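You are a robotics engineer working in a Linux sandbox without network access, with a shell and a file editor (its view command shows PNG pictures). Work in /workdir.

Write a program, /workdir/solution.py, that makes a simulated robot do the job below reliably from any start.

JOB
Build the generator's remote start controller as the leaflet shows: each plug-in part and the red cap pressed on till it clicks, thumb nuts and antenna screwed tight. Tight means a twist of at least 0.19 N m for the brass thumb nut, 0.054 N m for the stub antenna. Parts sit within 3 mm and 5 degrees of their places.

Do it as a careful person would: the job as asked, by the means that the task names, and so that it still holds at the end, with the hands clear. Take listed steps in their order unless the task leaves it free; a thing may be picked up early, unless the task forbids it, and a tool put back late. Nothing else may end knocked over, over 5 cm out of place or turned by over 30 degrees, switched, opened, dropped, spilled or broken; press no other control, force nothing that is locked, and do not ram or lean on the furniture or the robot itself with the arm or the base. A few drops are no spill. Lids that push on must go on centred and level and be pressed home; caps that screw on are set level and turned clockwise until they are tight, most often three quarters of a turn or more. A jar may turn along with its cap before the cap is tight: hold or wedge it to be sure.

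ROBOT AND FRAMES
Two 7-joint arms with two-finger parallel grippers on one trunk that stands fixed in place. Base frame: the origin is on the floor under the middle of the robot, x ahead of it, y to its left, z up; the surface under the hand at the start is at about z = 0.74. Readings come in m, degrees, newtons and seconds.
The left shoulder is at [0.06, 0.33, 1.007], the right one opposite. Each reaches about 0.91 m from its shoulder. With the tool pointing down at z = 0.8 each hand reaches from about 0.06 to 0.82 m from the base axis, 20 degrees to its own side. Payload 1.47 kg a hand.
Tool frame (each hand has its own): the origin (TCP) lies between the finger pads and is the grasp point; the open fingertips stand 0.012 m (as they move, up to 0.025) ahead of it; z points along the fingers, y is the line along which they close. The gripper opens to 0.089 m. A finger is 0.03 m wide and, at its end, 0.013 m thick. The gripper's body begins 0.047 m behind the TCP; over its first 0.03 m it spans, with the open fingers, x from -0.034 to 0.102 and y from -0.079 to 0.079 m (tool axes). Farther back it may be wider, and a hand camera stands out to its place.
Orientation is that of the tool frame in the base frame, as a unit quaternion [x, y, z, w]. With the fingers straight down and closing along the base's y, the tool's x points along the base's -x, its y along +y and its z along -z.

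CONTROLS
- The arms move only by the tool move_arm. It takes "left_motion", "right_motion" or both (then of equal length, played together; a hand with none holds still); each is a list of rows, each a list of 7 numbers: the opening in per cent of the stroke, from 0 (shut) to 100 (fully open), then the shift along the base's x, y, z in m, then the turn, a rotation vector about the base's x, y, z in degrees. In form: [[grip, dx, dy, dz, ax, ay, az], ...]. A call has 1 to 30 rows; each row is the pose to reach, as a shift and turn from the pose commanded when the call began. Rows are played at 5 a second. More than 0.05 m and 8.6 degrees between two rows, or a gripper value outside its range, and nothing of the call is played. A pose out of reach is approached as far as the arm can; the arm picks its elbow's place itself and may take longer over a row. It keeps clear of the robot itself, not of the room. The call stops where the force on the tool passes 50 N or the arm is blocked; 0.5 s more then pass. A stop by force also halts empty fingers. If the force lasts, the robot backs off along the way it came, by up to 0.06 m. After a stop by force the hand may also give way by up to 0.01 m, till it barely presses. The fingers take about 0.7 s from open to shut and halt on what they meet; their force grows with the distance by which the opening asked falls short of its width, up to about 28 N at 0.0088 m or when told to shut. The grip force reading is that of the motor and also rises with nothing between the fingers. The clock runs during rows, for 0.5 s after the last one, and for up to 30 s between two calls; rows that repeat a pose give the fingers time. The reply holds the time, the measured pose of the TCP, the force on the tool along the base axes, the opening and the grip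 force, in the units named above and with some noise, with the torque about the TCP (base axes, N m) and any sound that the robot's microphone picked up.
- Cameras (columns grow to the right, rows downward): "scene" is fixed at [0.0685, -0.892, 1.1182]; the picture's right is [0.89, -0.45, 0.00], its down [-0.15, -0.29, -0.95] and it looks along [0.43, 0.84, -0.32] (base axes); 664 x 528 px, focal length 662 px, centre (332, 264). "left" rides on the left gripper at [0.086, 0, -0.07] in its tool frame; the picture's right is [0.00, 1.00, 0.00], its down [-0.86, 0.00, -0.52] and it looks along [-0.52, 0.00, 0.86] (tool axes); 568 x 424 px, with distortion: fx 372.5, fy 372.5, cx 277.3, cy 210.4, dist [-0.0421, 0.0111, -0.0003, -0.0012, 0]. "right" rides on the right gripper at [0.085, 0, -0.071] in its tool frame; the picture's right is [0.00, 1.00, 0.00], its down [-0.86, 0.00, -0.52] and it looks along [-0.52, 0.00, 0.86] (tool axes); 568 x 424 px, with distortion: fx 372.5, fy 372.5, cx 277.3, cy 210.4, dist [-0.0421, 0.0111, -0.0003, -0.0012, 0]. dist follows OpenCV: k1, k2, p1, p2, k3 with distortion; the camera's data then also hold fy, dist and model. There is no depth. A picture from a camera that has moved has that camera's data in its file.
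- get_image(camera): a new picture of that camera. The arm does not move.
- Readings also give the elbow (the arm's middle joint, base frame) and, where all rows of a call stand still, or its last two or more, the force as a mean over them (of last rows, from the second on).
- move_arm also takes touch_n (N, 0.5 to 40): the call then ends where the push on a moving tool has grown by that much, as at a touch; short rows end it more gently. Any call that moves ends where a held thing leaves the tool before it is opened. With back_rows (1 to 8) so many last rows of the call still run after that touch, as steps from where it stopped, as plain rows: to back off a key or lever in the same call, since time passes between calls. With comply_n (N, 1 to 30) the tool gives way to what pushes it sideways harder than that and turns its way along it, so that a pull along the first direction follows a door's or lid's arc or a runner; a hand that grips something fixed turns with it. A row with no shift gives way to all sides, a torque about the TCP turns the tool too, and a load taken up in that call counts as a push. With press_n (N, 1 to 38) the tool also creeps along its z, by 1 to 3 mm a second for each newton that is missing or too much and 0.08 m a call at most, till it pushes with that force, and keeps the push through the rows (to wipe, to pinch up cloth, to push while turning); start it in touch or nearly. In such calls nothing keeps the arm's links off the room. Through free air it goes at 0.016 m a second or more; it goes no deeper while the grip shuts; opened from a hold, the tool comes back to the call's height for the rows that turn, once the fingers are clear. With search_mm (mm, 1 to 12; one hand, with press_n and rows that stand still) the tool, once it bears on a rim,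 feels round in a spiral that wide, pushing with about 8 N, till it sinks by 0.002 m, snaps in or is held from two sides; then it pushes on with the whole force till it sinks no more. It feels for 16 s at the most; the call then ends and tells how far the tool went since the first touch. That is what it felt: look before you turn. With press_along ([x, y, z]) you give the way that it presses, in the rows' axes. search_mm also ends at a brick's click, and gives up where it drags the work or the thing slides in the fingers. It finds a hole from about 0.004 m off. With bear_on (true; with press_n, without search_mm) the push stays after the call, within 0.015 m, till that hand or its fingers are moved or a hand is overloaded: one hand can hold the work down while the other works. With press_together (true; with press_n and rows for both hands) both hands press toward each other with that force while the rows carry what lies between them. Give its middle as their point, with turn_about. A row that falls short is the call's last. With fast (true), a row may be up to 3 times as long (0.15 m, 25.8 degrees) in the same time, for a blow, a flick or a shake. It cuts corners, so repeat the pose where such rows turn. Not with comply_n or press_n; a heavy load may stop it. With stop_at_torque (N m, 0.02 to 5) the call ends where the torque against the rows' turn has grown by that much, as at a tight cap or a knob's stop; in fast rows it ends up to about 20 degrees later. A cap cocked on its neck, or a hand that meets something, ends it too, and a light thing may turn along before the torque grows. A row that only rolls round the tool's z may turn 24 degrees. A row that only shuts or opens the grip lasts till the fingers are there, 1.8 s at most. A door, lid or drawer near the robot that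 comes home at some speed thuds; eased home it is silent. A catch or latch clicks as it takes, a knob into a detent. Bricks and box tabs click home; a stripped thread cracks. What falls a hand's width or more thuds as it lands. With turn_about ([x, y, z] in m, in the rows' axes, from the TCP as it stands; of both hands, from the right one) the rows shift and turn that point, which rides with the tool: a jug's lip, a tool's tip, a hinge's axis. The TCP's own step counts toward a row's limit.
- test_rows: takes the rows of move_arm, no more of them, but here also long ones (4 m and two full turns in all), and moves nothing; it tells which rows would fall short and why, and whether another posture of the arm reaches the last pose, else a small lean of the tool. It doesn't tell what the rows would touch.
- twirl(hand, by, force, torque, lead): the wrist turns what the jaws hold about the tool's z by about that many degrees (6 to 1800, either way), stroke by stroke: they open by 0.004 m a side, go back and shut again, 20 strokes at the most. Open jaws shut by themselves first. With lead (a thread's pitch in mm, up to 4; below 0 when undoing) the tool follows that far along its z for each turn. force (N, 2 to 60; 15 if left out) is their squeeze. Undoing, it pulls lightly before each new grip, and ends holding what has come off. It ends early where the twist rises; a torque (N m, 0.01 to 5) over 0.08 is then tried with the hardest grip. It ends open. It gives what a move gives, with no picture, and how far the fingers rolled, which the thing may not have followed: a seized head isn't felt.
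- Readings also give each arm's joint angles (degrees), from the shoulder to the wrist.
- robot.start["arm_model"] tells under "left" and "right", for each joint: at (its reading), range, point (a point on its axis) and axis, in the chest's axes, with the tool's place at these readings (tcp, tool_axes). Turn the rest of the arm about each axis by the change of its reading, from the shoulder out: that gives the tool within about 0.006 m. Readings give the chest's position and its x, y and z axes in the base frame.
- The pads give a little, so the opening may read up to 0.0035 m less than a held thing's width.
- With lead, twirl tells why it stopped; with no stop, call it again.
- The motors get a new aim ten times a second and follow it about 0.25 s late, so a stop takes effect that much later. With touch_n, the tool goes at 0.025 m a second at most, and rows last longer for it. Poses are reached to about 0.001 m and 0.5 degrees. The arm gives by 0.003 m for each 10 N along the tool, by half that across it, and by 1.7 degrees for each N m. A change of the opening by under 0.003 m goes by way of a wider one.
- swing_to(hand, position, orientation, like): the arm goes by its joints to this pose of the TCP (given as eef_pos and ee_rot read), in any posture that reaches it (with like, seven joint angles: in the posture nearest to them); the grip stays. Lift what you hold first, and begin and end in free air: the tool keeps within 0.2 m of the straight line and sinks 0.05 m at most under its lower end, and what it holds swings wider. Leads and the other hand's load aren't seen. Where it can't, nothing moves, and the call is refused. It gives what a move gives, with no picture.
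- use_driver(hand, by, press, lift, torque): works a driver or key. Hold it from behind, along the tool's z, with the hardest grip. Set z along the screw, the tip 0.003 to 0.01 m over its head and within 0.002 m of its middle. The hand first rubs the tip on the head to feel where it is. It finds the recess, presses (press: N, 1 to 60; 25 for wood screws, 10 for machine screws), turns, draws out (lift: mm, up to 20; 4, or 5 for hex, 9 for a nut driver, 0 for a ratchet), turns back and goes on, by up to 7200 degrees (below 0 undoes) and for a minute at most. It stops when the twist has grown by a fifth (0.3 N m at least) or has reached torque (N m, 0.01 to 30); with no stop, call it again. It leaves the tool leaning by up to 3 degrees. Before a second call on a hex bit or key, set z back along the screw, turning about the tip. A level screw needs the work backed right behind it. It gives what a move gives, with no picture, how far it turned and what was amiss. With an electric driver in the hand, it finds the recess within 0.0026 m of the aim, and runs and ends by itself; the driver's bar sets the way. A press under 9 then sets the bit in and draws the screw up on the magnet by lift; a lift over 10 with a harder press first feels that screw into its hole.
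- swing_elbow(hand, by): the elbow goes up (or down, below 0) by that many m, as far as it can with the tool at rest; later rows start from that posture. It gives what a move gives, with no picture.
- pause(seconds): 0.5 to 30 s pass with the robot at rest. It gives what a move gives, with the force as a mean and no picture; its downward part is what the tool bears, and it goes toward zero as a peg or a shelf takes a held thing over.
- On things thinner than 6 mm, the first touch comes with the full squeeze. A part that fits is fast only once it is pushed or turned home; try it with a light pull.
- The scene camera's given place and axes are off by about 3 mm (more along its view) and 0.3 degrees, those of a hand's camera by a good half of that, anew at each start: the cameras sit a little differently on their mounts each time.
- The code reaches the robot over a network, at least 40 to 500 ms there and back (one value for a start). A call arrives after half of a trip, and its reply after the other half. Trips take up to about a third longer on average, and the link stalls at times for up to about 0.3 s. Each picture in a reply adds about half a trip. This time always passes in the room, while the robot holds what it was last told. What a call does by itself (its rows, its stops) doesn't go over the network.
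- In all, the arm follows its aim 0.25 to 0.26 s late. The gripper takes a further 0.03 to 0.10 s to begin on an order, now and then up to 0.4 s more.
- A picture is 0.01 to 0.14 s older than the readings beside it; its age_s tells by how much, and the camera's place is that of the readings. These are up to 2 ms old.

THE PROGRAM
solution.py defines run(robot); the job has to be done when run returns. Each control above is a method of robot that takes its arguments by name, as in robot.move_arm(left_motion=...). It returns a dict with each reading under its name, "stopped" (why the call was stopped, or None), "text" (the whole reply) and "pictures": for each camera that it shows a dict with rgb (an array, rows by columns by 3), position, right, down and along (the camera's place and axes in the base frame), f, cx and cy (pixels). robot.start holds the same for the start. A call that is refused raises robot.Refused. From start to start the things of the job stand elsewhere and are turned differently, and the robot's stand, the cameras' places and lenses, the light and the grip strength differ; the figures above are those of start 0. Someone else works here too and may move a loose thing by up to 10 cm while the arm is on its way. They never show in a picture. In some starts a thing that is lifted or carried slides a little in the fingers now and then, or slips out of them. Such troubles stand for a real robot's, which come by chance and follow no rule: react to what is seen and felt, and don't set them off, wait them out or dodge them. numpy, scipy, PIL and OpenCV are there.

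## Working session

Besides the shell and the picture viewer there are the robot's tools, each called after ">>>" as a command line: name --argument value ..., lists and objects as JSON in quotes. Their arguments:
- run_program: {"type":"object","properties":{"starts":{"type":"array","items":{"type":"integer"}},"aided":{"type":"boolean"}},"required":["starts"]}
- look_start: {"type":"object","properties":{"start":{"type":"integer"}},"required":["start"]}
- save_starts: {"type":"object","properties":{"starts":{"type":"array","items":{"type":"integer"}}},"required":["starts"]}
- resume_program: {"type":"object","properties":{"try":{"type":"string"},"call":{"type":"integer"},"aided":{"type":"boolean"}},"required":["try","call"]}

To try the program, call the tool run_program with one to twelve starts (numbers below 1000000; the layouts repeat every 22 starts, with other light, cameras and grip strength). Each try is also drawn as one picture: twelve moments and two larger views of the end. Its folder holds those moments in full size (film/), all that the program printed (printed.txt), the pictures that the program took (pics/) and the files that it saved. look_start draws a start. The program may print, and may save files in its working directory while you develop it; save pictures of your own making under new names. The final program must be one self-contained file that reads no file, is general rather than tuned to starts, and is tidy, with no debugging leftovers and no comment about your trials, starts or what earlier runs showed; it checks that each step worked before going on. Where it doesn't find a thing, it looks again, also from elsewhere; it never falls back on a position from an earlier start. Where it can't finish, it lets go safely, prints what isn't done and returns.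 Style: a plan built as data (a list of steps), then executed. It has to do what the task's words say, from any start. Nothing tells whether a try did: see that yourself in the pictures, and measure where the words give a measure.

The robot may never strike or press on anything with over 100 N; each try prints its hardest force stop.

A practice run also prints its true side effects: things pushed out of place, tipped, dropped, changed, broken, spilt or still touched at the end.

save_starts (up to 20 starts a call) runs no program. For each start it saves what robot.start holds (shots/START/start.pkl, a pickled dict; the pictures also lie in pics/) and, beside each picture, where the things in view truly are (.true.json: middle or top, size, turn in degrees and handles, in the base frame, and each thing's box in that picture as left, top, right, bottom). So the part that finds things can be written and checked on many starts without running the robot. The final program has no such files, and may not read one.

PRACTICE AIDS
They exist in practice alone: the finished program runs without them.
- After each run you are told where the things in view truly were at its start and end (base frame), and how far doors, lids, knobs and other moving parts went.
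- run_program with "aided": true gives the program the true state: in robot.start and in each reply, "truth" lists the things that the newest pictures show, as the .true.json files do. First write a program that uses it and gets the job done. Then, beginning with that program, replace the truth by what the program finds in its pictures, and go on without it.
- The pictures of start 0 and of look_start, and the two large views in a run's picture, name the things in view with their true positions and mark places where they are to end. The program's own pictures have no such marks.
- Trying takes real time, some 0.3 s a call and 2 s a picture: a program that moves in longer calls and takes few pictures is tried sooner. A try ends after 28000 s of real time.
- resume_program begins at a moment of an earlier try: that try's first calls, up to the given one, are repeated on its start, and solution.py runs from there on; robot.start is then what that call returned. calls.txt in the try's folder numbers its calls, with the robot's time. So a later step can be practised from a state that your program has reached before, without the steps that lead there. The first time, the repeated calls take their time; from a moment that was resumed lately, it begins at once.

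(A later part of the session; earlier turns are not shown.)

```bash
cd /workdir; cat src/a_geom.py src/b_shape.py src/e_kinds.py
```

```text
import collections
import contextlib
import functools
import itertools
import math
import re
from types import SimpleNamespace

import cv2
import numpy as np
from scipy import ndimage
from scipy.spatial import ConvexHull
from scipy.spatial.transform import Rotation

MM = 1e-3
X, Y, Z = np.eye(3)


# ---------------------------------------------------------------- poses

def unit(v):
    v = np.asarray(v, float)
    return v / np.maximum(np.linalg.norm(v, axis=-1, keepdims=True), 1e-12)


def rot(axis, degrees):
    return Rotation.from_rotvec(unit(axis) * math.radians(degrees)).as_matrix()


def pose(R=None, p=(0, 0, 0)):
    T = np.eye(4)
    if R is not None:
        T[:3, :3] = R
    T[:3, 3] = p
    return T


def shift(x=0.0, y=0.0, z=0.0):
    return pose(p=(x, y, z))


def turn(axis, degrees):
    return pose(rot(axis, degrees))


def inv(T):
    return np.linalg.inv(T)


def apply(T, points):
    """Points (n x 3, or one) under a pose or under a stack of poses."""
    points = np.asarray(points)
    if points.ndim == 1:
        return T[..., :3, :3] @ points + T[..., :3, 3]
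    return points @ np.swapaxes(T[..., :3, :3], -1, -2) + T[..., None, :3, 3]


def rotvec(R):
    return Rotation.from_matrix(R).as_rotvec()


def angle_between(A, B):
    """Degrees between the orientations of two poses."""
    cosine = (np.einsum('...ij,...ij->...', A[..., :3, :3], B[..., :3, :3]) - 1) / 2
    return np.degrees(np.arccos(np.clip(cosine, -1, 1)))


def distance(A, B):
    return np.linalg.norm(A[..., :3, 3] - B[..., :3, 3], axis=-1)


def tilt_of(T):
    """Degrees by which a pose's z leans from the vertical."""
    return np.degrees(np.arccos(np.clip(T[..., 2, 2], -1, 1)))


def yaw_of(T):
    return math.degrees(math.atan2(T[1, 0], T[0, 0]))


def nudge(T, step):
    """A pose shifted by step[:3] and turned about its own origin by step[3:] (outer axes)."""
    step = np.asarray(step, float)
    out = np.array(np.broadcast_to(T, step.shape[:-1] + (4, 4)))
    spin = Rotation.from_rotvec(step[..., 3:].reshape(-1, 3)).as_matrix()
    out[..., :3, :3] = spin.reshape(step.shape[:-1] + (3, 3)) @ out[..., :3, :3]
    out[..., :3, 3] += step[..., :3]
    return out


def spins(degrees):
    """Steps that only turn about the vertical."""
    return np.radians(degrees)[..., None] * np.r_[0, 0, 0, Z]


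def step_between(A, B):
    return np.r_[B[:3, 3] - A[:3, 3], rotvec(B[:3, :3] @ A[:3, :3].T)]


def align(a, b):
    """The smallest rotation that takes direction a to direction b."""
    a, b = unit(a), unit(b)
    axis = np.cross(a, b)
    if np.linalg.norm(axis) < 1e-8:
        axis = np.cross(a, X if abs(a[0]) < 0.9 else Y)
    return rot(axis, math.degrees(math.acos(np.clip(a @ b, -1, 1))))


def heading(degrees):
    return np.array([math.cos(math.radians(degrees)), math.sin(math.radians(degrees)), 0.0])


# ---------------------------------------------------------------- shapes (given in mm)

def sphere_points(count):
    k = np.arange(count)
    z = 1 - (2 * k + 1) / count
    return np.c_[np.sqrt(1 - z * z)[:, None] * np.c_[np.cos(2.4 * k), np.sin(2.4 * k)], z]


SIGHTS = sphere_points(300)


def nonzero_first(table):
    """The columns of each row's nonzero values, and those values, padded to equal length."""
    table = np.array(table, np.float32)
    order = np.argsort(-table, 1)[:, :(table > 0).sum(1).max()]
    return order, np.take_along_axis(table, order, 1)


class Solid:
    """A convex solid between two level polygons. Flat ones are marks on a surface."""

    def __init__(self, lower, upper, material, smooth=False):
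        n = len(lower)
        self.material = material
        self.corners = v = np.vstack([lower, upper]) * MM
        ring = np.arange(n)
        after, before = np.roll(ring, -1), np.roll(ring, 1)
        sides = unit(np.cross(v[after] - v[ring], v[ring + n] - v[ring]))
        self.normals = np.vstack([sides, -Z, Z])
        self.offsets = np.r_[np.sum(sides * v[:n], 1), -v[0, 2], v[n, 2]]
        self.faces = [[i, j, j + n, i + n] for i, j in zip(ring, after)] + [list(ring), list(ring + n)]
        # each edge: its two corners, its two faces, and whether it shows only as an outline
        self.edges = np.vstack([np.c_[ring, after, ring, 0 * ring + n, 0 * ring],
                                np.c_[ring + n, after + n, ring, 0 * ring + n + 1, 0 * ring],
                                np.c_[ring, ring + n, before, ring, 0 * ring + smooth]])
        self.flat = np.ptp(v, axis=0).min() < 0.15 * MM

    def face_points(self, face, pitch):
        """Points spread over a face, and the area that each stands for."""
        v = self.corners[self.faces[face]]
        area = np.linalg.norm(np.cross(v, np.roll(v, -1, 0)).sum(0)) / 2
        k = np.arange(max(1, round(area / pitch ** 2)))[:, None]
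        s, t = (k + 0.5) / len(k), (0.5 + 0.618034 * k) % 1
        if len(v) == 4:
            s, t = (s, t) if np.linalg.norm(v[1] - v[0]) > np.linalg.norm(v[3] - v[0]) else (t, s)
            points = (v[0] * (1 - s) + v[1] * s) * (1 - t) + (v[3] * (1 - s) + v[2] * s) * t
        else:
            radius = np.linalg.norm(v[0] - v.mean(0)) * np.sqrt(s) * (len(k) > 1)
            points = v.mean(0) + radius * (np.cos(2 * np.pi * t) * X + np.sin(2 * np.pi * t) * Y)
        return points, area / len(points)


def box(material, width, depth, z0, z1, x=0.0, y=0.0, top=None):
    corners = np.array([(-1, -1), (1, -1), (1, 1), (-1, 1)]) / 2
    width1, depth1, x1, y1 = top or (width, depth, x, y)
    return Solid(np.c_[corners * (width, depth) + (x, y), [z0] * 4],
                 np.c_[corners * (width1, depth1) + (x1, y1), [z1] * 4], material)


def disc(material, diameter, z0, z1, x=0.0, y=0.0, top=None):
    a = np.linspace(0, 2 * np.pi, 24 if diameter > 12 else 12, endpoint=False)
    ring = np.c_[np.cos(a), np.sin(a)] / 2
    return Solid(np.c_[ring * diameter + (x, y), 0 * a + z0], np.c_[ring * (top or diameter) + (x, y), 0 * a + z1],
                 material, smooth=True)


def patch(material, width, depth, z, x=0.0, y=0.0):
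    return box(material, width, depth, z, z + 0.05, x, y)


def spot(material, diameter, z, x=0.0, y=0.0):
    return disc(material, diameter, z, z + 0.05, x, y)


class Hull:
    """The planes of several placed convex solids, to tell what they hide or contain."""

    def __init__(self, placed):
        self.placed = placed
        if placed:
            normals = [s.normals @ T[:3, :3].T for s, T in placed]
            self.offsets = np.concatenate([s.offsets + n @ T[:3, 3] for n, (s, T) in zip(normals, placed)]).astype(np.float32)
            self.normals = np.vstack(normals).astype(np.float32)
            self.first = np.cumsum([0] + [len(n) for n in normals[:-1]])

    def heights(self, points):
        return self.normals @ points.T.astype(np.float32) - self.offsets[:, None]

    def depth(self, points):
        """How deep each point lies inside (below 0: outside)."""
        if not self.placed:
            return np.full(len(points), -1.0)
        return -np.maximum.reduceat(self.heights(points), self.first).min(0)

    def hides(self, points, eye, margin=-0.1 * MM):
        """Whether the solids, grown by the margin, lie between the eye and each point."""
        if not self.placed or not len(points):
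            return np.zeros(len(points), bool)
        here = self.heights(points) - np.float32(margin)
        slope = self.heights(eye[None]) - np.float32(margin) - here
        t = -here / np.where(np.abs(slope) < 1e-9, np.float32(1e-9), slope)
        enters = np.maximum.reduceat(np.where(slope < 0, t, 0), self.first)
        leaves = np.minimum.reduceat(np.where(slope >= 0, t, 1), self.first)
        return (np.maximum(enters, 0) < np.minimum(leaves, 1)).any(0)


class Shape:
    """A thing made of solids, with points along its edges and on its faces, `pitch` mm apart."""

    def __init__(self, solids, pitch):
        self.solids, self.pitch = solids, pitch * MM
        self.bulk = [s for s in solids if not s.flat]
        self.opaque = [s for s in self.bulk if s.material != 'clear']
        self.hull = Hull([(s, np.eye(4)) for s in self.opaque])
        self.corners = np.vstack([s.corners for s in self.bulk])
        self.low, self.high = self.corners.min(0), self.corners.max(0)
        self.middle = (self.low + self.high) / 2
        self.radius = np.linalg.norm(self.corners - self.middle, axis=1).max()

    def shown_faces(self, solid):
        if solid.material == 'clear':
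            return []
        if not solid.flat:
            return range(len(solid.faces))
        broad = np.abs(solid.normals[:, np.argmin(np.ptp(solid.corners, axis=0))]) > 0.9
        return np.flatnonzero(broad & (self.hull.depth(solid.corners.mean(0) + 0.3 * MM * solid.normals) < 0))

    def edges(self):
        rows = []
        for solid in self.solids:
            shown = self.shown_faces(solid)
            for i, j, f, g, outline in solid.edges:
                a, b = solid.corners[i], solid.corners[j]
                length = np.linalg.norm(b - a)
                if length > 0.5 * MM and (f in shown or g in shown) and solid.material != 'print':
                    f, g = (f, g) if f in shown else (g, f)
                    lighter = (solid.normals[g] * (solid.material in ('hole', 'slot'))
                               - (solid.normals[f] + solid.normals[g]) * (solid.material == 'paper'))
                    n = max(1, round(2 * length / self.pitch))
                    facing = solid.normals[f if solid.flat else g]
                    row = np.r_[(b - a) / n, solid.normals[f], facing, lighter, outline]
                    rows += [np.r_[a + (b - a) * (k + 0.5) / n, row] for k in range(n)]
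        rows = np.array(rows)
        rows = rows[self.hull.depth(rows[:, :3]) < 0.1 * MM]
        points, spans, one_side, other_side, lighter_side = np.split(rows[:, :15], 5, axis=1)
        return SimpleNamespace(points=points, spans=spans, one_side=one_side, other_side=other_side,
                               lighter_side=lighter_side, outline_only=rows[:, 15] > 0)

    def skin(self):
        marks = Hull([(s, np.eye(4)) for s in self.solids if s.flat])
        points, areas, materials = [], [], []
        for solid in self.solids:
            for face in self.shown_faces(solid):
                spread, area = solid.face_points(face, self.pitch)
                outside = spread + 0.03 * MM * solid.normals[face]
                spread = spread[(self.hull.depth(outside) < 0) & (marks.depth(outside) < 0)]
                points.append(spread)
                areas.append(np.tile(area * solid.normals[face], (len(spread), 1)))
                materials += [solid.material] * len(spread)
        return SimpleNamespace(points=np.vstack(points), areas=np.vstack(areas), materials=np.array(materials))

    def looks(self):
        """A few hundred of the skin's points, and the area (mm2) that each shows along each of the SIGHTS."""
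        skin, large = self.skin, self.radius > 0.06
        count = 900 if large else 450
        size = np.linalg.norm(skin.areas, axis=1) * (unit(skin.areas)[:, 2] > -0.5 if large else 1)
        picks, counts = np.unique(np.searchsorted(np.cumsum(size), np.linspace(0, size.sum(), count + 2)[1:-1]), return_counts=True)
        points, areas = skin.points[picks], unit(skin.areas[picks]) * counts[:, None] * size.sum() / count / MM ** 2
        order, areas = nonzero_first([np.maximum(areas @ sight, 0) * ~self.hull.hides(points, 100 * sight) for sight in SIGHTS])
        return SimpleNamespace(points=points.astype(np.float32)[order], areas=areas,
                               materials=np.array([MATERIAL_INDEX[m] for m in skin.materials[picks]], np.int8)[order])

    def lines(self):
        """The edges' points, and the length (mm) that each shows along each of the SIGHTS."""
        spans = self.edges.spans
        lengths = np.zeros((len(SIGHTS), len(spans)))
        for row, sight in zip(lengths, SIGHTS):
            seen = self.edges_seen(100 * sight)
            row[seen] = np.linalg.norm(np.cross(spans[seen], sight), axis=1) / MM
        order, lengths = nonzero_first(lengths)
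        return SimpleNamespace(points=self.edges.points.astype(np.float32)[order], spans=spans.astype(np.float32)[order], lengths=lengths)

    def outside(self):
        """Points all over the shape, to check for collisions."""
        return np.vstack([self.corners, self.edges.points[::2], self.skin.points])

    def edges_seen(self, eye):
        """The edge points that show from a place given in the shape's own frame."""
        edges = self.edges
        sight = unit(eye - edges.points)
        a, b = np.sum(sight * edges.one_side, 1), np.sum(sight * edges.other_side, 1)
        seen = np.flatnonzero(np.where(edges.outline_only, a * b < 0, np.maximum(a, b) > 0.05))
        return seen[~self.hull.hides(edges.points[seen], eye)]

# ---------------------------------------------------------------- kinds of things

class Kind:
    """A kind of thing.

    key: the material it is spotted by; folds: in how many turns about z it looks the same; level: the height at
    which a large thing is sought; handle: the solid to hold it by, with the fingers above `floor`; side_tilt: the tilt
    at which a top-heavy part is let go, so as to stay on its side."""

    def __init__(self, name, shape, key, folds=1, count=1, level=0, handle=None, floor=-1e3, side_tilt=None):
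        self.name, self.shape, self.key, self.count = name, shape, key, count
        self.level, self.handle, self.floor, self.side_tilt = level * MM, handle, floor * MM, side_tilt
        self.large, self.round = shape.radius > 0.06, folds > 2
        self.symmetries = np.array([turn(Z, 360 * k / folds) for k in range(folds)])

    def key_point(self):
        """The middle of what shows of the key material."""
        skin = self.shape.skin
        weights = (skin.materials == self.key) * (np.maximum(skin.areas[:, 2], 0) if self.large else np.linalg.norm(skin.areas, axis=1))
        return weights @ skin.points / weights.sum()

    def handle_points(self):
        solids = self.shape.bulk if self.handle is None else [self.shape.solids[self.handle]]
        shape = Shape(solids, 4)
        return np.vstack([shape.corners, shape.edges.points[::2], shape.skin.points])

    def weight_point(self):
        return np.average([s.corners.mean(0) for s in self.shape.bulk], 0, [ConvexHull(s.corners).volume for s in self.shape.bulk])

    def footing(self, down):
        """How far inside its points of support it has its weight when it lies with `down` downward."""
        points = (self.shape.corners - self.weight_point) @ align(down, -Z).T
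        feet = points[points[:, 2] < points[:, 2].min() + 0.1 * MM, :2]
        return (feet @ np.array([heading(a)[:2] for a in range(0, 360, 5)]).T).max(0).min()

    def stands(self):
        return bool(self.footing(-Z) > 3 * MM)

    def rests(self):
        """The orientations in which it stays put on a level surface, the upright one first."""
        downs = ConvexHull(self.shape.corners).equations[:, :3]
        footings, kept = [self.footing(down) for down in downs], []
        for down, footing in sorted(zip(downs, footings), key=lambda pair: -pair[1]):
            down = np.round(down) if np.abs(down).max() > 0.9997 else down
            down = np.array([np.hypot(*down[:2]), 0, down[2]]) if self.round else down
            if footing > 0.3 * MM and all((self.symmetries[:, :3, :3] @ known @ down).max() < 0.98 for known in kept):
                kept.append(down)
        return np.array([pose(align(down, -Z)) for down in sorted(kept, key=lambda down: down[2])])


BASE = Kind('base', base_shape(), 'grey', level=15)
TRAY = Kind('tray', tray_shape(), 'wood', level=18)
PEG_BOARD = Kind('peg board', peg_board_shape(), 'wood', level=16)
LEAFLET = Kind('leaflet', leaflet_shape(), 'paper')
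BOARD = Kind('circuit board', board_shape(), 'pcb', level=9, handle=1, floor=SOCKET_TOP + 1.5)
COVER = Kind('clear cover', cover_shape(), 'yellow', handle=1, floor=COVER_TOP + 2)
FUSES = {c: Kind(f'{c} blade fuse', fuse_shape(c), c, folds=2) for c in FUSE_X}
BLOCKS = {c: Kind(f'{c} terminal block', block_shape(c), c) for c in BLOCK_X}
MODULES = {c: Kind(f'{c} {use} module', module_shape(c), c) for c, use in (('blue', 'wireless'), ('red', 'timer'))}
RELAY = Kind('cube relay', relay_shape(), 'black', folds=2, count=4)
NUT = Kind('brass thumb nut', nut_shape(), 'brass', folds=24, count=4)
CAP = Kind('red mushroom cap', cap_shape(), 'red', folds=24, side_tilt=77)
ANTENNA = Kind('stub antenna', antenna_shape(), 'black', folds=24, handle=2, floor=30)
PARTS = [*FUSES.values(), *BLOCKS.values(), *MODULES.values(), RELAY, NUT, CAP, ANTENNA]
```

```bash
cd /workdir; cat src/f_terrain.py src/g_kin.py src/h_arm.py
```

```text
# ---------------------------------------------------------------- what stands on the table

class Thing:
    """A thing of some kind at a pose."""

    def __init__(self, kind, T):
        self.kind, self.name, self.shape, self.T = kind, kind.name, kind.shape, T
        self.fitted = self.sure = False
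        self.stays, self.slides = [], 0
        self.raised = None

    @property
    def centre(self):
        return apply(self.T, self.shape.middle)

    @property
    def laid_out(self):
        """Whether it lies on the free spot where it was last put."""
        return bool(self.stays) and np.linalg.norm(self.centre - self.stays[-1]) < 0.03

    def become(self, kind):
        """Turns out to be of another kind, in the same place."""
        self.__init__(kind, self.T @ shift(*(self.shape.middle - kind.shape.middle)))

    def relief(self):
        """The thing's top over the terrain's grid: its first cell and the heights."""
        if self.raised is None or self.raised[0] is not self.T:
            corners = Terrain.cells(apply(self.T, self.shape.corners))
            first = corners.min(0)
            tops = np.zeros(corners.max(0) - first + 1)
            for solid in self.shape.bulk:
                cells = Terrain.cells(apply(self.T, solid.corners))
                (i0, j0), (i1, j1) = cells.min(0), cells.max(0) + 1
                x, y = Terrain.ORIGIN[0] + MM * np.arange(i0, i1)[:, None], Terrain.ORIGIN[1] + MM * np.arange(j0, j1)
                normals = solid.normals @ self.T[:3, :3].T
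                top, bottom = np.inf, -np.inf
                for n, offset in zip(normals, solid.offsets + normals @ self.T[:3, 3]):
                    z = (offset + 0.3 * MM * np.hypot(n[0], n[1]) - n[0] * x - n[1] * y) / (n[2] if abs(n[2]) > 1e-6 else 1e-6)
                    top, bottom = (np.minimum(top, z), bottom) if n[2] >= -1e-6 else (top, np.maximum(bottom, z))
                part = tops[i0 - first[0]:i1 - first[0], j0 - first[1]:j1 - first[1]]
                np.maximum(part, np.where(top >= bottom, top, 0), out=part)
            self.raised = self.T, first, np.round(tops / Terrain.UNIT).astype(np.int16)
        return self.raised[1:]


class Terrain:
    """The height of the table and the things on it, on a 1 mm grid, widened by several radii."""
    ORIGIN, SIZE, UNIT = np.array([0.0, -0.85]), np.array([1200, 1700]), 0.1 * MM
    RADII = (1, 2, 3, 5, 8, 14, 22)

    def __init__(self, table, things):
        self.table, self.heights = table, np.full(self.SIZE, round(table / self.UNIT), np.int16)
        for thing in things:
            (i, j), tops = thing.relief()
            part = self.heights[i:i + tops.shape[0], j:j + tops.shape[1]]
            np.maximum(part, tops, out=part)

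    def layers(self):
        heights, layers = self.heights, {0: self.heights}
        for radius in range(1, self.RADII[-1] + 1):
            heights = cv2.dilate(heights, cv2.getStructuringElement(cv2.MORPH_CROSS if radius % 2 else cv2.MORPH_RECT, (3, 3)))
            if radius in self.RADII:
                layers[radius] = heights
        return layers

    @classmethod
    def cells(cls, points):
        return np.clip(((points[..., :2] - cls.ORIGIN) / MM + 0.5).astype(int), 0, cls.SIZE - 1)

    def height(self, points, radius=0):
        cells = self.cells(points)
        return (self.layers[radius] if radius else self.heights)[cells[..., 0], cells[..., 1]] * self.UNIT

    def room(self, points, steep=1.0, radii=(0, 5, 8, 14, 22)):
        """The clearance of each set of points (sets x points x 3). Room below them counts `steep` times."""
        cells = self.cells(points) @ (self.SIZE[1], 1)
        room = np.full(points.shape[:-2], -np.inf)
        for radius in radii:
            above = (points[..., 2] - self.layers[radius].ravel()[cells] * self.UNIT).min(-1)
            room = np.maximum(room, np.minimum(radius * MM, steep * above))
        return room


class BareFloor(Terrain):
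    """The plane z = 0."""
    SIZE = np.array([1, 1])


FLOOR = BareFloor(0.0, [])
# ---------------------------------------------------------------- arm kinematics

class Kinematics:
    """One arm's forward and inverse kinematics, for many poses at once (joints in degrees)."""

    def __init__(self, model, chest):
        self.zero = np.array(model['at'], float)
        self.limits = np.array(model['range'], float)
        self.points = apply(chest, np.array(model['point'], float))
        self.axes = unit(np.array(model['axis'], float)) @ chest[:3, :3].T
        tool_axes = Rotation.from_matrix(np.array(model['tool_axes'], float).T).as_matrix()
        self.tool = chest @ pose(tool_axes, model['tcp'])
        self.shoulder = self.points[0]
        self.cross = np.array([np.cross(np.eye(3), a) for a in self.axes])

    def forward(self, joints):
        """Tool poses, and the points and directions of the joints' axes."""
        angles = np.radians(joints - self.zero)
        T = np.tile(np.eye(4), (len(joints), 1, 1))
        points, axes = np.empty((2, len(joints), 7, 3))
        for i, K in enumerate(self.cross):
            points[:, i] = apply(T, self.points[i])
            axes[:, i] = T[:, :3, :3] @ self.axes[i]
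            a = angles[:, i, None, None]
            link = np.tile(np.eye(4), (len(joints), 1, 1))
            link[:, :3, :3] += np.sin(a) * K + (1 - np.cos(a)) * (K @ K)
            link[:, :3, 3] = self.points[i] - link[:, :3, :3] @ self.points[i]
            T = T @ link
        return T @ self.tool, points, axes

    def seeds(self, targets):
        """Elbow-up postures that point the arm at the targets."""
        wrist = targets[:, :3, 3] - 0.25 * targets[:, :3, 2] - self.shoulder
        joints = np.tile([0.0, 30, 0, 100, 0, 50, 0], (len(targets), 1))
        joints[:, 0] = np.degrees(np.arctan2(wrist[:, 1], wrist[:, 0])) * np.sign(self.axes[0, 2])
        T, _, axes = self.forward(joints)
        sine = np.einsum('ni,ni->n', np.cross(T[:, :3, 1], targets[:, :3, 1]), axes[:, 6])
        cosine = np.einsum('ni,ni->n', T[:, :3, 1], targets[:, :3, 1])
        joints[:, 6] = np.degrees(np.arctan2(sine, cosine))
        return joints

    def inverse(self, targets, start=None, rounds=40):
        """Postures for a stack of tool poses, and whether each pose is reached."""
        joints = self.seeds(targets) if start is None else np.array(np.broadcast_to(start, (len(targets), 7)), float)
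        low, high = self.limits[:, 0] + 6, self.limits[:, 1] - 6
        low[[1, 3]] = -45, 36
        weight = np.array([1, 1, 0.5, 1, 1, 1, 1.0])
        for k in range(rounds):
            T, points, axes = self.forward(joints)
            spin = Rotation.from_matrix(targets[:, :3, :3] @ T[:, :3, :3].transpose(0, 2, 1)).as_rotvec()
            error = np.hstack([targets[:, :3, 3] - T[:, :3, 3], 0.25 * spin])
            J = np.concatenate([np.cross(axes, T[:, None, :3, 3] - points), 0.25 * axes], 2).transpose(0, 2, 1) * weight
            pull = np.zeros_like(joints)
            if start is None and k < rounds - 10:
                pull[:, 2] = 0.5 * np.radians(35 - joints[:, 2])
            error_left = error - np.einsum('nij,nj->ni', J, pull)
            gram = J @ J.transpose(0, 2, 1) + 2e-4 * np.eye(6)
            step = (pull + np.einsum('nji,nj->ni', J, np.linalg.solve(gram, error_left[..., None])[..., 0])) * weight
            step *= np.minimum(1, 0.4 / np.maximum(np.abs(step).max(1, keepdims=True), 1e-9))
            joints += np.degrees(step)
            joints[:, :6] = np.clip(joints[:, :6], low[:6], high[:6])
        if start is None:
            joints[:, 6] = (joints[:, 6] + 180) % 360 - 180
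        return joints, (np.linalg.norm(error, axis=1) < 1e-3) & (np.abs(joints[:, 6]) < high[6])


# ---------------------------------------------------------------- an arm

STROKE = 88.9 * MM


class Trouble(Exception):
    """Something did not go as planned."""


class Refusal(Trouble):
    """The robot would not carry out a call."""


class Arm:
    """One arm with its gripper and camera."""

    def __init__(self, robot, name):
        start = robot.start
        self.robot, self.name, self.side = robot, name, 1 if name == 'left' else -1
        self.kinematics = Kinematics(start['arm_model'][name], pose(np.array(start['chest axes']).T, start['chest position']))
        self.camera = Camera()
        self.read(start)
        self.first_view = self.view(start)
        self.mount = inv(self.tool) @ self.first_view.stated
        self.opening = self.gap
        self.load = self.hold = self.source = self.grasp = None
        self.clicked, self.tried = False, []

    def read(self, reply):
        def value(key):
            return np.array(reply[f'{self.name}_{key}'], float)
        self.tool = pose(Rotation.from_quat(value('ee_rot')).as_matrix(), value('eef_pos'))
        self.joints, self.gap = value('joint angles'), float(value('finger_gap'))
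        self.force, self.torque = value('contact_force'), value('torque')
        self.stopped, self.text = reply['stopped'], reply['text']

    def call(self, control, **arguments):
        try:
            reply = getattr(self.robot, control)(**arguments)
        except self.robot.Refused as refusal:
            raise Refusal(f'{control} was refused: {refusal}') from None
        self.clicked |= bool(re.search('heard:.*(snap|click)', reply['text']))
        if control != 'get_image':
            self.read(reply)
        return reply

    def play(self, steps, openings=None, **options):
        """Plays steps (shifts and turns from where the tool stands) as the rows of one call."""
        steps = np.asarray(steps, float)
        grips = np.clip(100 * np.broadcast_to(self.opening if openings is None else openings, len(steps)) / STROKE, 0, 100)
        rows = np.c_[grips, steps[:, :3], np.degrees(steps[:, 3:])].tolist()
        self.call('move_arm', **{f'{self.name}_motion': rows}, **{key: value for key, value in options.items() if value})

    def move(self, target, speed=0.2, rest=0, **options):
        """Moves the tool straight to a pose, and stays there for `rest` rows."""
        while True:
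            step = step_between(self.tool, target)
            count = max(1, math.ceil(np.linalg.norm(step[:3]) / (0.2 * speed)), math.ceil(math.degrees(np.linalg.norm(step[3:])) / 8))
            shares = np.minimum(np.arange(1, count + rest + 1) / count, 1)
            self.play(shares[:30, None] * step, **options)
            if len(shares) <= 30 or self.stopped:
                return

    def settle(self, target, speed=0.1, **options):
        """Moves to a pose, and corrects what the arm misses it by."""
        for _ in range(3):
            self.move(target, speed, **options)
            if self.stopped or np.linalg.norm(self.force) > 6 or distance(self.tool, target) < 0.7 * MM and angle_between(self.tool, target) < 0.4:
                return

    def feel_to(self, target):
        """Moves slowly to a pose; tells whether it got there before it met something."""
        self.move(target, speed=0.025, touch_n=5)
        return not self.stopped or distance(self.tool, target) < 2.5 * MM

    def press(self, force, yaws=(0,) * 5, **options):
        """Pushes the tool straight down with a force while it turns by some angles, then lets the arm relax where it has got to."""
        self.play(spins(yaws), press_n=force, press_along=[0, 0, -1], **options)
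        with contextlib.suppress(Refusal):
            self.swing(self.tool, self.joints)

    def twirl(self, degrees, torque, **options):
        """Turns what is between the fingers clockwise; tells by how many degrees, and whether the twist rose to the torque."""
        self.call('twirl', hand=self.name, by=int(degrees), force=15, torque=torque, **options)
        rolled = re.search(r'rolled: *(-?[\d.]+)', self.text)
        return float(rolled[1]) if rolled else 0.0, 'rose to the torque' in self.text

    def move_by(self, offset, **options):
        self.move(shift(*offset) @ self.tool, **options)

    def set_opening(self, opening):
        self.opening = opening
        self.play(np.zeros((1, 6)))

    def swing(self, target, joints):
        self.call('swing_to', hand=self.name, position=target[:3, 3].tolist(),
                  orientation=Rotation.from_matrix(target[:3, :3]).as_quat().tolist(), like=joints.tolist())

    def view(self, reply):
        gripper = fingers_shape(round(self.gap / MM)).solids + knuckles(self.gap / MM)
        return View(reply['pictures'][self.name], self.camera, Hull([(solid, self.tool) for solid in gripper]))

    def picture(self):
        reply = self.call('get_image', camera=self.name)
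        self.tool = View(reply['pictures'][self.name], self.camera).stated @ inv(self.mount)
        return self.view(reply)

    def looking(self, point, reach, elevation, azimuth):
        """The tool's pose at which the camera looks at a point from `reach` away."""
        along = heading(azimuth) * math.cos(math.radians(elevation)) - Z * math.sin(math.radians(elevation))
        right = heading(azimuth + 90)
        return pose(np.array([right, np.cross(along, right), along]).T, point - reach * along) @ inv(self.mount)

    def spine(self, joints):
        """Points around the forearm and the wrist in each posture."""
        _, points, _ = self.kinematics.forward(joints)
        shares = np.linspace(0, 1, 9)[:, None]
        spine = np.concatenate([points[:, None, a] * (1 - shares) + points[:, None, b] * shares for a, b in ((3, 4), (4, 6))], 1)
        return (spine[:, :, None] + 0.05 * np.array([X, -X, Y, -Y, -Z])).reshape(len(joints), -1, 3)

    def room(self, terrain, joints):
        """The clearance of the arm, the gripper and its load in each posture."""
        tools = self.kinematics.forward(joints)[0]
        parts = [self.spine(joints), apply(tools, gripper_outline(round(self.gap / MM)))]
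        if self.load:
            parts.append(apply(tools @ self.hold, self.load.shape.outside[::3]))
        return terrain.room(np.concatenate(parts, 1))

    def ease(self, terrain, tools):
        """How well the arm reaches each pose and the space above it (0 at best; minus infinity: not at all)."""
        joints, reached = self.kinematics.inverse(tools)
        above, lifted = self.kinematics.inverse(shift(z=0.06) @ tools, joints, rounds=10)
        low, high = self.kinematics.limits.T
        margin = np.min([np.minimum(q - low, high - q)[:, 1:].min(1) for q in (joints, above)], 0)
        spine = self.spine(joints)
        clear = (terrain.room(spine) > 8 * MM) & (np.min(self.side * spine[..., 1], 1) > -0.3) & (self.side * tools[:, 1, 3] > -0.3)
        return np.where(reached & lifted & clear, np.minimum(margin - 25, 0) / 25, -np.inf)
```

```bash
cd /workdir; cat src/j_grips.py src/k_station.py
```

```text
# ---------------------------------------------------------------- ways to hold things

PAD_HALF, PAD_LENGTH = 15 * MM, 36 * MM
STEEPEST = 63
FIRM, SAFE = 0.45, 1.6
FINE = (1, 2, 3, 5)


def tool_axes(closing, lean):
    """The tool's orientation with the fingers closing along a level line, leaning about it from straight down."""
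    return rot(closing, lean) @ np.array([np.cross(closing, -Z), closing, -Z]).T


def square_ways(thing, most_lean=180):
    """Pairs of the thing's pose and a tool orientation in that frame at which the pads lie flat on it."""
    kind, T = thing.kind, thing.T
    if not kind.round:
        leans = [lean for lean in range(-180, 180, 5) if abs(lean) <= most_lean]
        return [(T, tool_axes(heading(yaw), lean)) for yaw in range(0, 360, 90) for lean in leans]
    T = T @ turn(Z, math.degrees(math.atan2(T[2, 1], T[2, 0])))
    leans = [lean for lean in range(-180, 180, 10) if abs(lean) <= most_lean]
    return [(twin, tool_axes(side * Y, lean)) for twin in T @ kind.symmetries[:12] for side in SIDES for lean in leans]


def rough_ways(thing):
    """The same for pinching it from any side, just to get it out of where it lies."""
    level = thing.T[:2, np.argmin(np.abs(thing.T[2, :3]))]
    yaws = math.degrees(math.atan2(level[1], level[0])) + np.arange(0, 360, 10)
    return [(thing.T, thing.T[:3, :3].T @ tool_axes(heading(yaw), lean)) for yaw in yaws for lean in range(-45, 46, 15)]


@functools.cache
def finger_sweep(width_mm, slack_mm):
    """Points on the fingers as they close from `slack_mm` beside a thing onto it; the first eight are their tips' corners."""
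    inner, outer = width_mm / 2 + 0.5, width_mm / 2 + slack_mm + 12.5
    points = [(x, y, 0) for x in (-15, 15) for y in (inner, outer)]
    points += [(x, y, 0) for x in np.linspace(-10, 10, 5) for y in (inner, (inner + outer) / 2, outer)]
    points += [(x, y, -z) for x in (-15, 15) for y in (inner, outer) for z in (4, 8, 13, 19, 26, 33)]
    points += [(x, y, -z) for x in (-15, 15) for y in np.linspace(inner, outer, 4)[1:3] for z in (0, 8, 19)]
    return np.array([(x, side * y, z) for x, y, z in points for side in SIDES]) * MM + fingertip(width_mm * MM) * Z


def hold_on(points, tips):
    """How well a pad covers the points that it presses on, for each place of its tip."""
    x, _, z = np.moveaxis(points[::1 + len(points) // 50] - tips[:, None], 2, 0)
    inside = np.minimum(PAD_HALF - np.abs(x), np.minimum(-z, z + PAD_LENGTH))
    return np.minimum(inside.max(1) / (8 * MM), 1) + np.minimum(np.mean(inside > 0, 1), 0.7) * np.clip(inside.max(1) / (2 * MM) - 1, 0, 1)


def grips_on(kind, ways, terrain):
    """Grips that reach down on a thing as far as the terrain lets them, or less far."""
    asides = np.array([0] if kind.large else [-9, -4.5, 0, 4.5, 9] if kind.round else range(-18, 19, 3)) * MM
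    backs = np.array([0, 1.5, 3, 5, 7, 9, 11, 14, 18]) * MM
    rows = []
    for way, (T, R) in enumerate(ways):
        up, local = T[2, :3] @ R, kind.handle_points @ R
        low, high = local[:, 1].min(), local[:, 1].max()
        width = round((high - low) / MM)
        if -up[2] < math.cos(math.radians(STEEPEST)) or abs(up[1]) > 0.7 or width > 75:
            continue
        sides = [local[np.abs(local[:, 1] - y) < MM] for y in (low, high)]
        middle = (sides[0].mean(0) + sides[1].mean(0)) / 2
        down, ahead = unit(-up * (1, 0, 1)), fingertip(width * MM) * Z
        tips = [middle[0], (low + high) / 2, middle[2]] + asides[:, None] * np.cross(Y, down)
        fingers = (finger_sweep(width, 1.5) + (tips - ahead)[:, None]) @ R.T
        placed = apply(T, fingers)
        drops = np.minimum((placed[..., 2] - terrain.height(placed, 1)).min(1) - 0.8 * MM,
                           (fingers[..., 2].min(1) - kind.floor) / max(T[2, 2], 0.01))
        tips = (tips[:, None] + (drops[:, None] - backs)[..., None] * down).reshape(-1, 3)
        holds = np.minimum(*(hold_on(side, tips) for side in sides))
        skew = np.linalg.norm((sides[0].mean(0) - sides[1].mean(0))[::2]) / (high - low)
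        cornered = not kind.round and np.abs(R[:, 1]).max() < 0.99
        firmness = holds - skew - np.abs(tips[:, 0] - middle[0]) / (60 * MM) - kind.large * width / 120 - 0.6 * cornered
        rows += [(T, pose(R, R @ (tips[k] - ahead)), width, firmness[k], way) for k in np.flatnonzero(holds > 0.18)]
    if not rows:
        return None
    return SimpleNamespace(**dict(zip(('starts', 'poses', 'widths', 'firmness', 'ways'), map(np.array, zip(*rows)))))


def rate_tools(arm, terrain, tools, widths, ways, slack_mm, tilt_cost):
    """How good each pose of the tool is, by tilt, room, reach and earlier failures (minus infinity: not possible)."""
    merit = -tilt_cost * (1 - tilt_of(tools) / 180) * 2
    room = np.where(tilt_of(tools) > 180 - STEEPEST, 5 * MM, 0)
    for stage, width in itertools.product(range(3), np.unique(widths)):
        chosen = np.flatnonzero((widths == width) & (room > 0.9 * MM))
        if len(chosen) and stage < 2:
            points = finger_sweep(width, slack_mm)[:None if stage else 8]
            room[chosen] = terrain.room(apply(tools[chosen], points), 3, FINE)
        elif len(chosen):
            room[chosen] = np.minimum(room[chosen], terrain.room(apply(tools[chosen], palm_outline(width)), 1, (3, 8)) * 0.63)
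    merit = np.where(room > 0.9 * MM, merit + np.sqrt(np.maximum(room, 0) / (5 * MM)), -np.inf)
    chosen = np.flatnonzero(np.isfinite(merit))
    if arm and len(chosen):
        chosen = chosen[np.argsort(-np.linalg.norm(apply(tools[chosen], -0.2 * Z) - arm.kinematics.shoulder, axis=1))]
        _, farthest, way = np.unique(ways[chosen], return_index=True, return_inverse=True)
        merit[chosen] += arm.ease(terrain, tools[chosen[farthest]])[way]
        for tool in arm.tried:
            merit -= 0.4 * ((distance(tools, tool) < 15 * MM) & (angle_between(tools, tool) < 13))
    return merit


def rate_taking(arm, terrain, grips, chosen):
    """The merits of the chosen grips where the thing lies, firmness included."""
    tools = grips.starts[chosen] @ grips.poses[chosen]
    firmness = grips.firmness[chosen] - np.maximum(0.7 - grips.firmness[chosen], 0)
    return firmness + rate_tools(arm, terrain, tools, grips.widths[chosen], grips.ways[chosen], 1.5, 0.5)


def rate_at(arm, terrain, grips, chosen, places, tilt_cost):
    """The merits of the chosen grips with the thing at each of some places (grips x places)."""
    g, p = (index.ravel() for index in np.meshgrid(chosen, np.arange(len(places)), indexing='ij'))
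    ways = grips.ways[g] * len(places) + p
    return rate_tools(arm, terrain, places[p] @ grips.poses[g], grips.widths[g], ways, 2, tilt_cost).reshape(len(chosen), len(places))


def best_of(grips, chosen, merits, count):
    """The places in `chosen` of the best grips, two of each way at the most."""
    order, taken = np.argsort(-merits)[:np.isfinite(merits).sum()], collections.Counter()
    kept = []
    for k in order:
        taken[grips.ways[chosen[k]]] += 1
        if taken[grips.ways[chosen[k]]] <= 2 and len(kept) < count:
            kept.append(k)
    return np.array(kept, int)


def planned_grip(arm, terrain, grips, k, goal, merit):
    """A grip to carry out, with the fingers as far open as the room beside the thing allows."""
    tool, width = grips.starts[k] @ grips.poses[k], grips.widths[k]
    rooms = {slack: terrain.room(apply(tool, finger_sweep(width, slack)), 20, FINE) for slack in (6, 4.5, 3, 2.2, 1.5)}
    slack = max(rooms, key=lambda slack: min(slack * MM, 1.3 * rooms[slack]))
    return SimpleNamespace(arm=arm, start=grips.starts[k], pose=grips.poses[k], width=width * MM, slack=slack * MM,
                           goal=goal, merit=merit, firmness=grips.firmness[k])


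def safety(grip):
    """How safe a grip is, by its firmness and the room for the fingers (2 at best)."""
    return min(grip.firmness, 1) + min(grip.slack / (2.2 * MM), 1) if grip else -1


def direct_grip(arms, terrain, thing, goals, most_lean):
    """The best grip for taking a thing from where it lies to one of the goals, or None."""
    grips, options = grips_on(thing.kind, square_ways(thing, most_lean), terrain), []
    for arm in arms if grips else ():
        taking = rate_taking(arm, terrain, grips, slice(None))
        if thing.kind is ANTENNA:
            taking[np.linalg.norm(grips.poses[:, :2, 3], axis=1) > MM] = -np.inf
        chosen = np.argsort(-taking)[:min(np.isfinite(taking).sum(), 6000 // len(goals))]
        if len(chosen):
            merits = taking[chosen, None] + rate_at(arm, terrain, grips, chosen, goals, 1.5)
            k, goal = np.unravel_index(merits.argmax(), merits.shape)
            if np.isfinite(merits.max()):
                options.append(planned_grip(arm, terrain, grips, chosen[k], goals[goal], merits.max()))
    return max(options, key=lambda grip: grip.merit, default=None)


def laid_down(kind, T):
    """A thing in T's orientation, lying on the plane z = 0 with its middle over the origin."""
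    T = pose(T[:3, :3])
    return shift(*-apply(T, kind.shape.middle)[:2], -apply(T, kind.shape.corners)[:, 2].min()) @ T


def stage_at(kind, rest):
    """A way to leave a part lying, with the grips that take it from there."""
    T, upright = laid_down(kind, rest), tilt_of(rest) < 1
    grips = grips_on(kind, square_ways(Thing(kind, T), 0 if upright else 60), FLOOR)
    if not grips:
        return SimpleNamespace(T=T, upright=upright, grips=None)
    tools = SimpleNamespace(poses=grips.starts @ grips.poses, widths=grips.widths, ways=grips.ways)
    return SimpleNamespace(T=T, upright=upright, grips=grips, tools=tools, taking=rate_taking(None, FLOOR, grips, slice(None)))


@functools.cache
def stages_of(kind):
    """The ways to leave a kind of part: upright if it stands so, and on its sides."""
    sides = [turn(Y, kind.side_tilt)] if kind.side_tilt else [rest for rest in kind.rests if 70 < tilt_of(rest) < 110]
    return [stage_at(kind, rest) for rest in [np.eye(4)] * kind.stands + sides]


def ways_on(arms, terrain, kind, stage, goals, most_lean):
    """How to go on from a stage: (arm, grips, their worth) for taking the part to a goal, or for standing it up."""
    grips, options = stage.grips, []
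    leans, usable = 180 - tilt_of(grips.poses), np.isfinite(stage.taking) & (grips.firmness > FIRM)
    for arm in arms:
        chosen = np.flatnonzero(usable & (leans < most_lean + 1))
        if len(goals) and len(chosen):
            chosen = chosen[best_of(grips, chosen, stage.taking[chosen], 24) if len(goals) > 2 else slice(None)]
            options.append((arm, chosen, grips.firmness[chosen] + rate_at(arm, terrain, grips, chosen, goals, 1.5).max(1) + 1))
        if kind.stands and not stage.upright:
            chosen = np.flatnonzero(usable)
            options.append((arm, chosen, grips.firmness[chosen] - 0.02 * np.abs(leans[chosen] - 40) - 1.5))
    best = [best_of(grips, chosen, worth + stage.taking[chosen] - grips.firmness[chosen], 10) for _, chosen, worth in options]
    return [(arm, chosen[k], worth[k]) for (arm, chosen, worth), k in zip(options, best) if len(k)]


def staging_grip(arms, terrain, thing, spots, goals, most_lean, rough=False, gap=0.0):
    """The best grip for laying a part on one of the free spots so that it is better to take from there, or None.

    A rough grip lays it down as it lay; with a gap it is let go that far above the spot."""
    kind, options = thing.kind, []
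    grips = grips_on(kind, rough_ways(thing) if rough else square_ways(thing), terrain)
    if not grips:
        return None
    takings = {arm: rate_taking(arm, terrain, grips, slice(None)) for arm in arms}
    yaws = np.array([turn(Z, yaw) for yaw in range(0, 360, 20)])
    standing = kind.stands and tilt_of(thing.T) < 20
    for stage in [stage_at(kind, thing.T)] if rough else stages_of(kind)[:1 if standing else None]:
        onward = ways_on(arms, terrain, kind, stage, goals, most_lean) if stage.grips else []

        @functools.cache
        def prospects(spot):
            worths = [np.full(len(yaws), 3.0 if stage.upright and not standing else -2.0)]
            for next_arm, chosen, worth in onward:
                worths.append((worth[:, None] + rate_at(next_arm, terrain, stage.tools, chosen, shift(*spot) @ yaws, 0.5)).max(0))
            return np.max(worths, 0)

        for (arm, taking), twin in itertools.product(takings.items(), kind.symmetries[:1 if rough else None:12 if kind.round else 1]):
            usable, laid = np.flatnonzero(np.isfinite(taking)), shift(z=gap) @ stage.T @ twin
            first = usable[best_of(grips, usable, taking[usable] + rate_at(None, FLOOR, grips, usable, laid[None], 0.5)[:, 0], 10)]
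            for spot, worth in spots[arm] if len(first) else ():
                places = shift(*spot) @ yaws @ laid
                merits = taking[first, None] + rate_at(arm, terrain, grips, first, places, 0.5)
                if np.isfinite(merits.max()):
                    merits += prospects(tuple(spot)) + worth - len(thing.stays) * (not stage.upright)
                    k, place = np.unravel_index(merits.argmax(), merits.shape)
                    options.append(planned_grip(arm, terrain, grips, first[k], places[place], merits.max()))
    return max(options, key=lambda grip: grip.merit, default=None)


def sliding_grip(arms, terrain, thing, on_table):
    """The best pinch for sliding a part a little along the table to where it can be gripped firmly, or None."""
    stage, pinches = stage_at(thing.kind, thing.T), grips_on(thing.kind, rough_ways(thing), terrain)
    if not (stage.grips and pinches):
        return None
    here, offsets = shift(*thing.centre[:2], terrain.table), np.arange(-30, 31, 6) * MM
    steps = np.array([(x, y, 0, 0, 0, math.radians(yaw)) for x in offsets for y in offsets for yaw in (0, -25, 25, -50, 50)])
    paths = np.stack([nudge(here, share * steps) for share in (0.25, 0.5, 0.75, 1)], 1)
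    outlines = apply((paths @ stage.T).reshape(-1, 4, 4), thing.shape.outside[::3]).reshape(len(steps), -1, 3)
    clear = (terrain.height(outlines).max(1) < terrain.table + 0.5 * MM) & on_table(paths[:, -1, :3, 3], 0.02)
    firm = np.flatnonzero((stage.grips.firmness > 0.7) & (np.round(tilt_of(stage.grips.poses)) % 15 == 0))
    firm = firm[best_of(stage.grips, firm, stage.taking[firm], 30)]
    if not (clear.any() and len(firm)):
        return None
    paths, steps, options = paths[clear], steps[clear], []
    worths = np.max([stage.grips.firmness[firm, None] + rate_at(arm, terrain, stage.tools, firm, paths[:, -1], 0.5) for arm in arms], (0, 1))
    worths -= np.linalg.norm(steps[:, :2], axis=1) / 0.06 + np.abs(steps[:, 5]) / 2
    for arm in arms:
        taking = rate_taking(arm, terrain, pinches, slice(None))
        first = best_of(pinches, np.arange(len(taking)), taking, 12)
        for k in np.argsort(-worths)[:min(np.isfinite(worths).sum(), 20) if len(first) else 0]:
            places = shift(z=MM) @ paths[k] @ inv(here) @ thing.T
            merits = taking[first] + rate_at(arm, terrain, pinches, first, places, 0.5).min(1) + worths[k]
            if np.isfinite(merits.max()):
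                options.append(planned_grip(arm, terrain, pinches, first[merits.argmax()], places[-1], merits.max()))
    return max(options, key=lambda grip: grip.merit, default=None)

# ---------------------------------------------------------------- getting about

class Station:
    """The robot's two arms and what it knows of the table."""
    RISES = (0, 0.012, 0.03, 0.06, 0.1, 0.15, 0.21)
    SWING_ROOM = 13 * MM

    def __init__(self, robot):
        self.arms = self.left, self.right = [Arm(robot, name) for name in ('left', 'right')]
        self.table = 0.74
        self.things, self.given_up = [], []
        self.mapped = None, None

    def lying(self, *without):
        """The things that no hand holds."""
        return [thing for thing in self.things if thing not in without and all(thing is not arm.load for arm in self.arms)]

    def terrain(self, *without):
        things = self.lying(*without)
        state = [self.table] + [(thing.name, thing.T.tobytes()) for thing in things]
        if state != self.mapped[0]:
            self.mapped = state, Terrain(self.table, things)
        return self.mapped[1]

    def ladder(self, arm, T, joints):
        """The poses straight above one that the arm reaches: each with its rise and posture."""
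        poses = np.array([shift(z=rise) @ T for rise in self.RISES])
        postures, reached = arm.kinematics.inverse(poses, joints, rounds=15)
        return [rung for rung, ok in zip(zip(self.RISES, poses, postures), reached) if ok] or [(0, T, joints)]

    def route(self, arm, target, joints):
        """The lowest two poses, over the tool and over the target, between which the arm swings clear."""
        pairs, narrow = itertools.product(self.ladder(arm, arm.tool, arm.joints), self.ladder(arm, target, joints)), None
        for start, end in sorted(pairs, key=lambda pair: pair[0][0] + pair[1][0]):
            count = 4 + int(np.abs(end[2] - start[2]).max() / 3)
            room = arm.room(self.terrain(), np.linspace(start[2], end[2], count)).min()
            if room >= self.SWING_ROOM:
                return start, end
            if room >= self.SWING_ROOM / 2:
                narrow = start, end
        return narrow

    def approach(self, arm, target, last):
        """Brings the tool to a pose in a posture from which it can go on to the `last` pose."""
        joints = arm.kinematics.inverse(last[None])[0]
        self.travel(arm, target, arm.kinematics.inverse(target[None], joints, rounds=15)[0][0])

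    def travel(self, arm, target, joints):
        """Brings the tool to a pose in free air, over whatever is in the way."""
        self.park(self.right if arm is self.left else self.left)
        route = self.route(arm, target, joints)
        if not route:
            self.park(arm)
        self.swing(arm, target, route or self.route(arm, target, joints))

    def swing(self, arm, target, route):
        if not route:
            raise Trouble('there is no clear way')
        (rise, above, _), (drop, over, posture) = route
        if rise:
            arm.move(above)
        try:
            arm.swing(over, posture)
        except Refusal:
            self.creep(arm, posture)
        if drop and not arm.stopped:
            arm.move(target)
        if arm.stopped or distance(arm.tool, target) > 5 * MM:
            raise Trouble(f'the {arm.name} arm did not get where it was sent')

    def creep(self, arm, posture):
        """Follows the way of a swing with plain moves."""
        count = 2 + int(np.abs(posture - arm.joints).max() / 25)
        for T in arm.kinematics.forward(np.linspace(arm.joints, posture, count)[1:])[0]:
            arm.move(T)
            if arm.stopped:
                return

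    def park(self, arm):
        """Takes an arm up and to its own side."""
        rest = pose(rot(Z, -20 * arm.side) @ rot(Y, 180), (0.31, 0.55 * arm.side, self.table + 0.3))
        if distance(arm.tool, rest) > 0.02:
            self.swing(arm, rest, self.route(arm, rest, arm.kinematics.inverse(rest[None])[0][0]))

    def look_from(self, arm, poses):
        """A picture from the first of the tool's poses that is clear and within reach."""
        poses = np.array(poses)
        postures, reached = arm.kinematics.inverse(poses)
        for k in np.flatnonzero(reached & (arm.room(self.terrain(), postures) >= self.SWING_ROOM))[:3]:
            with contextlib.suppress(Trouble):
                self.travel(arm, poses[k], postures[k])
                arm.play(np.zeros((1, 6)))
                return arm.picture()
        return None

    def look_at(self, arm, point, reach, elevation, azimuth):
        """A picture of a point, from as near the given direction as can be."""
        changes = itertools.product((0, -10, 10, -20, 20), (0, -15, 15, -30, 30, -50, 50), (0, 0.04, 0.08))
        changes = sorted(changes, key=lambda c: abs(c[0]) + abs(c[1]) / 2 + 300 * c[2])
        return self.look_from(arm, [arm.looking(point, reach + far, min(elevation + up, 85), azimuth + aside) for up, aside, far in changes])
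```

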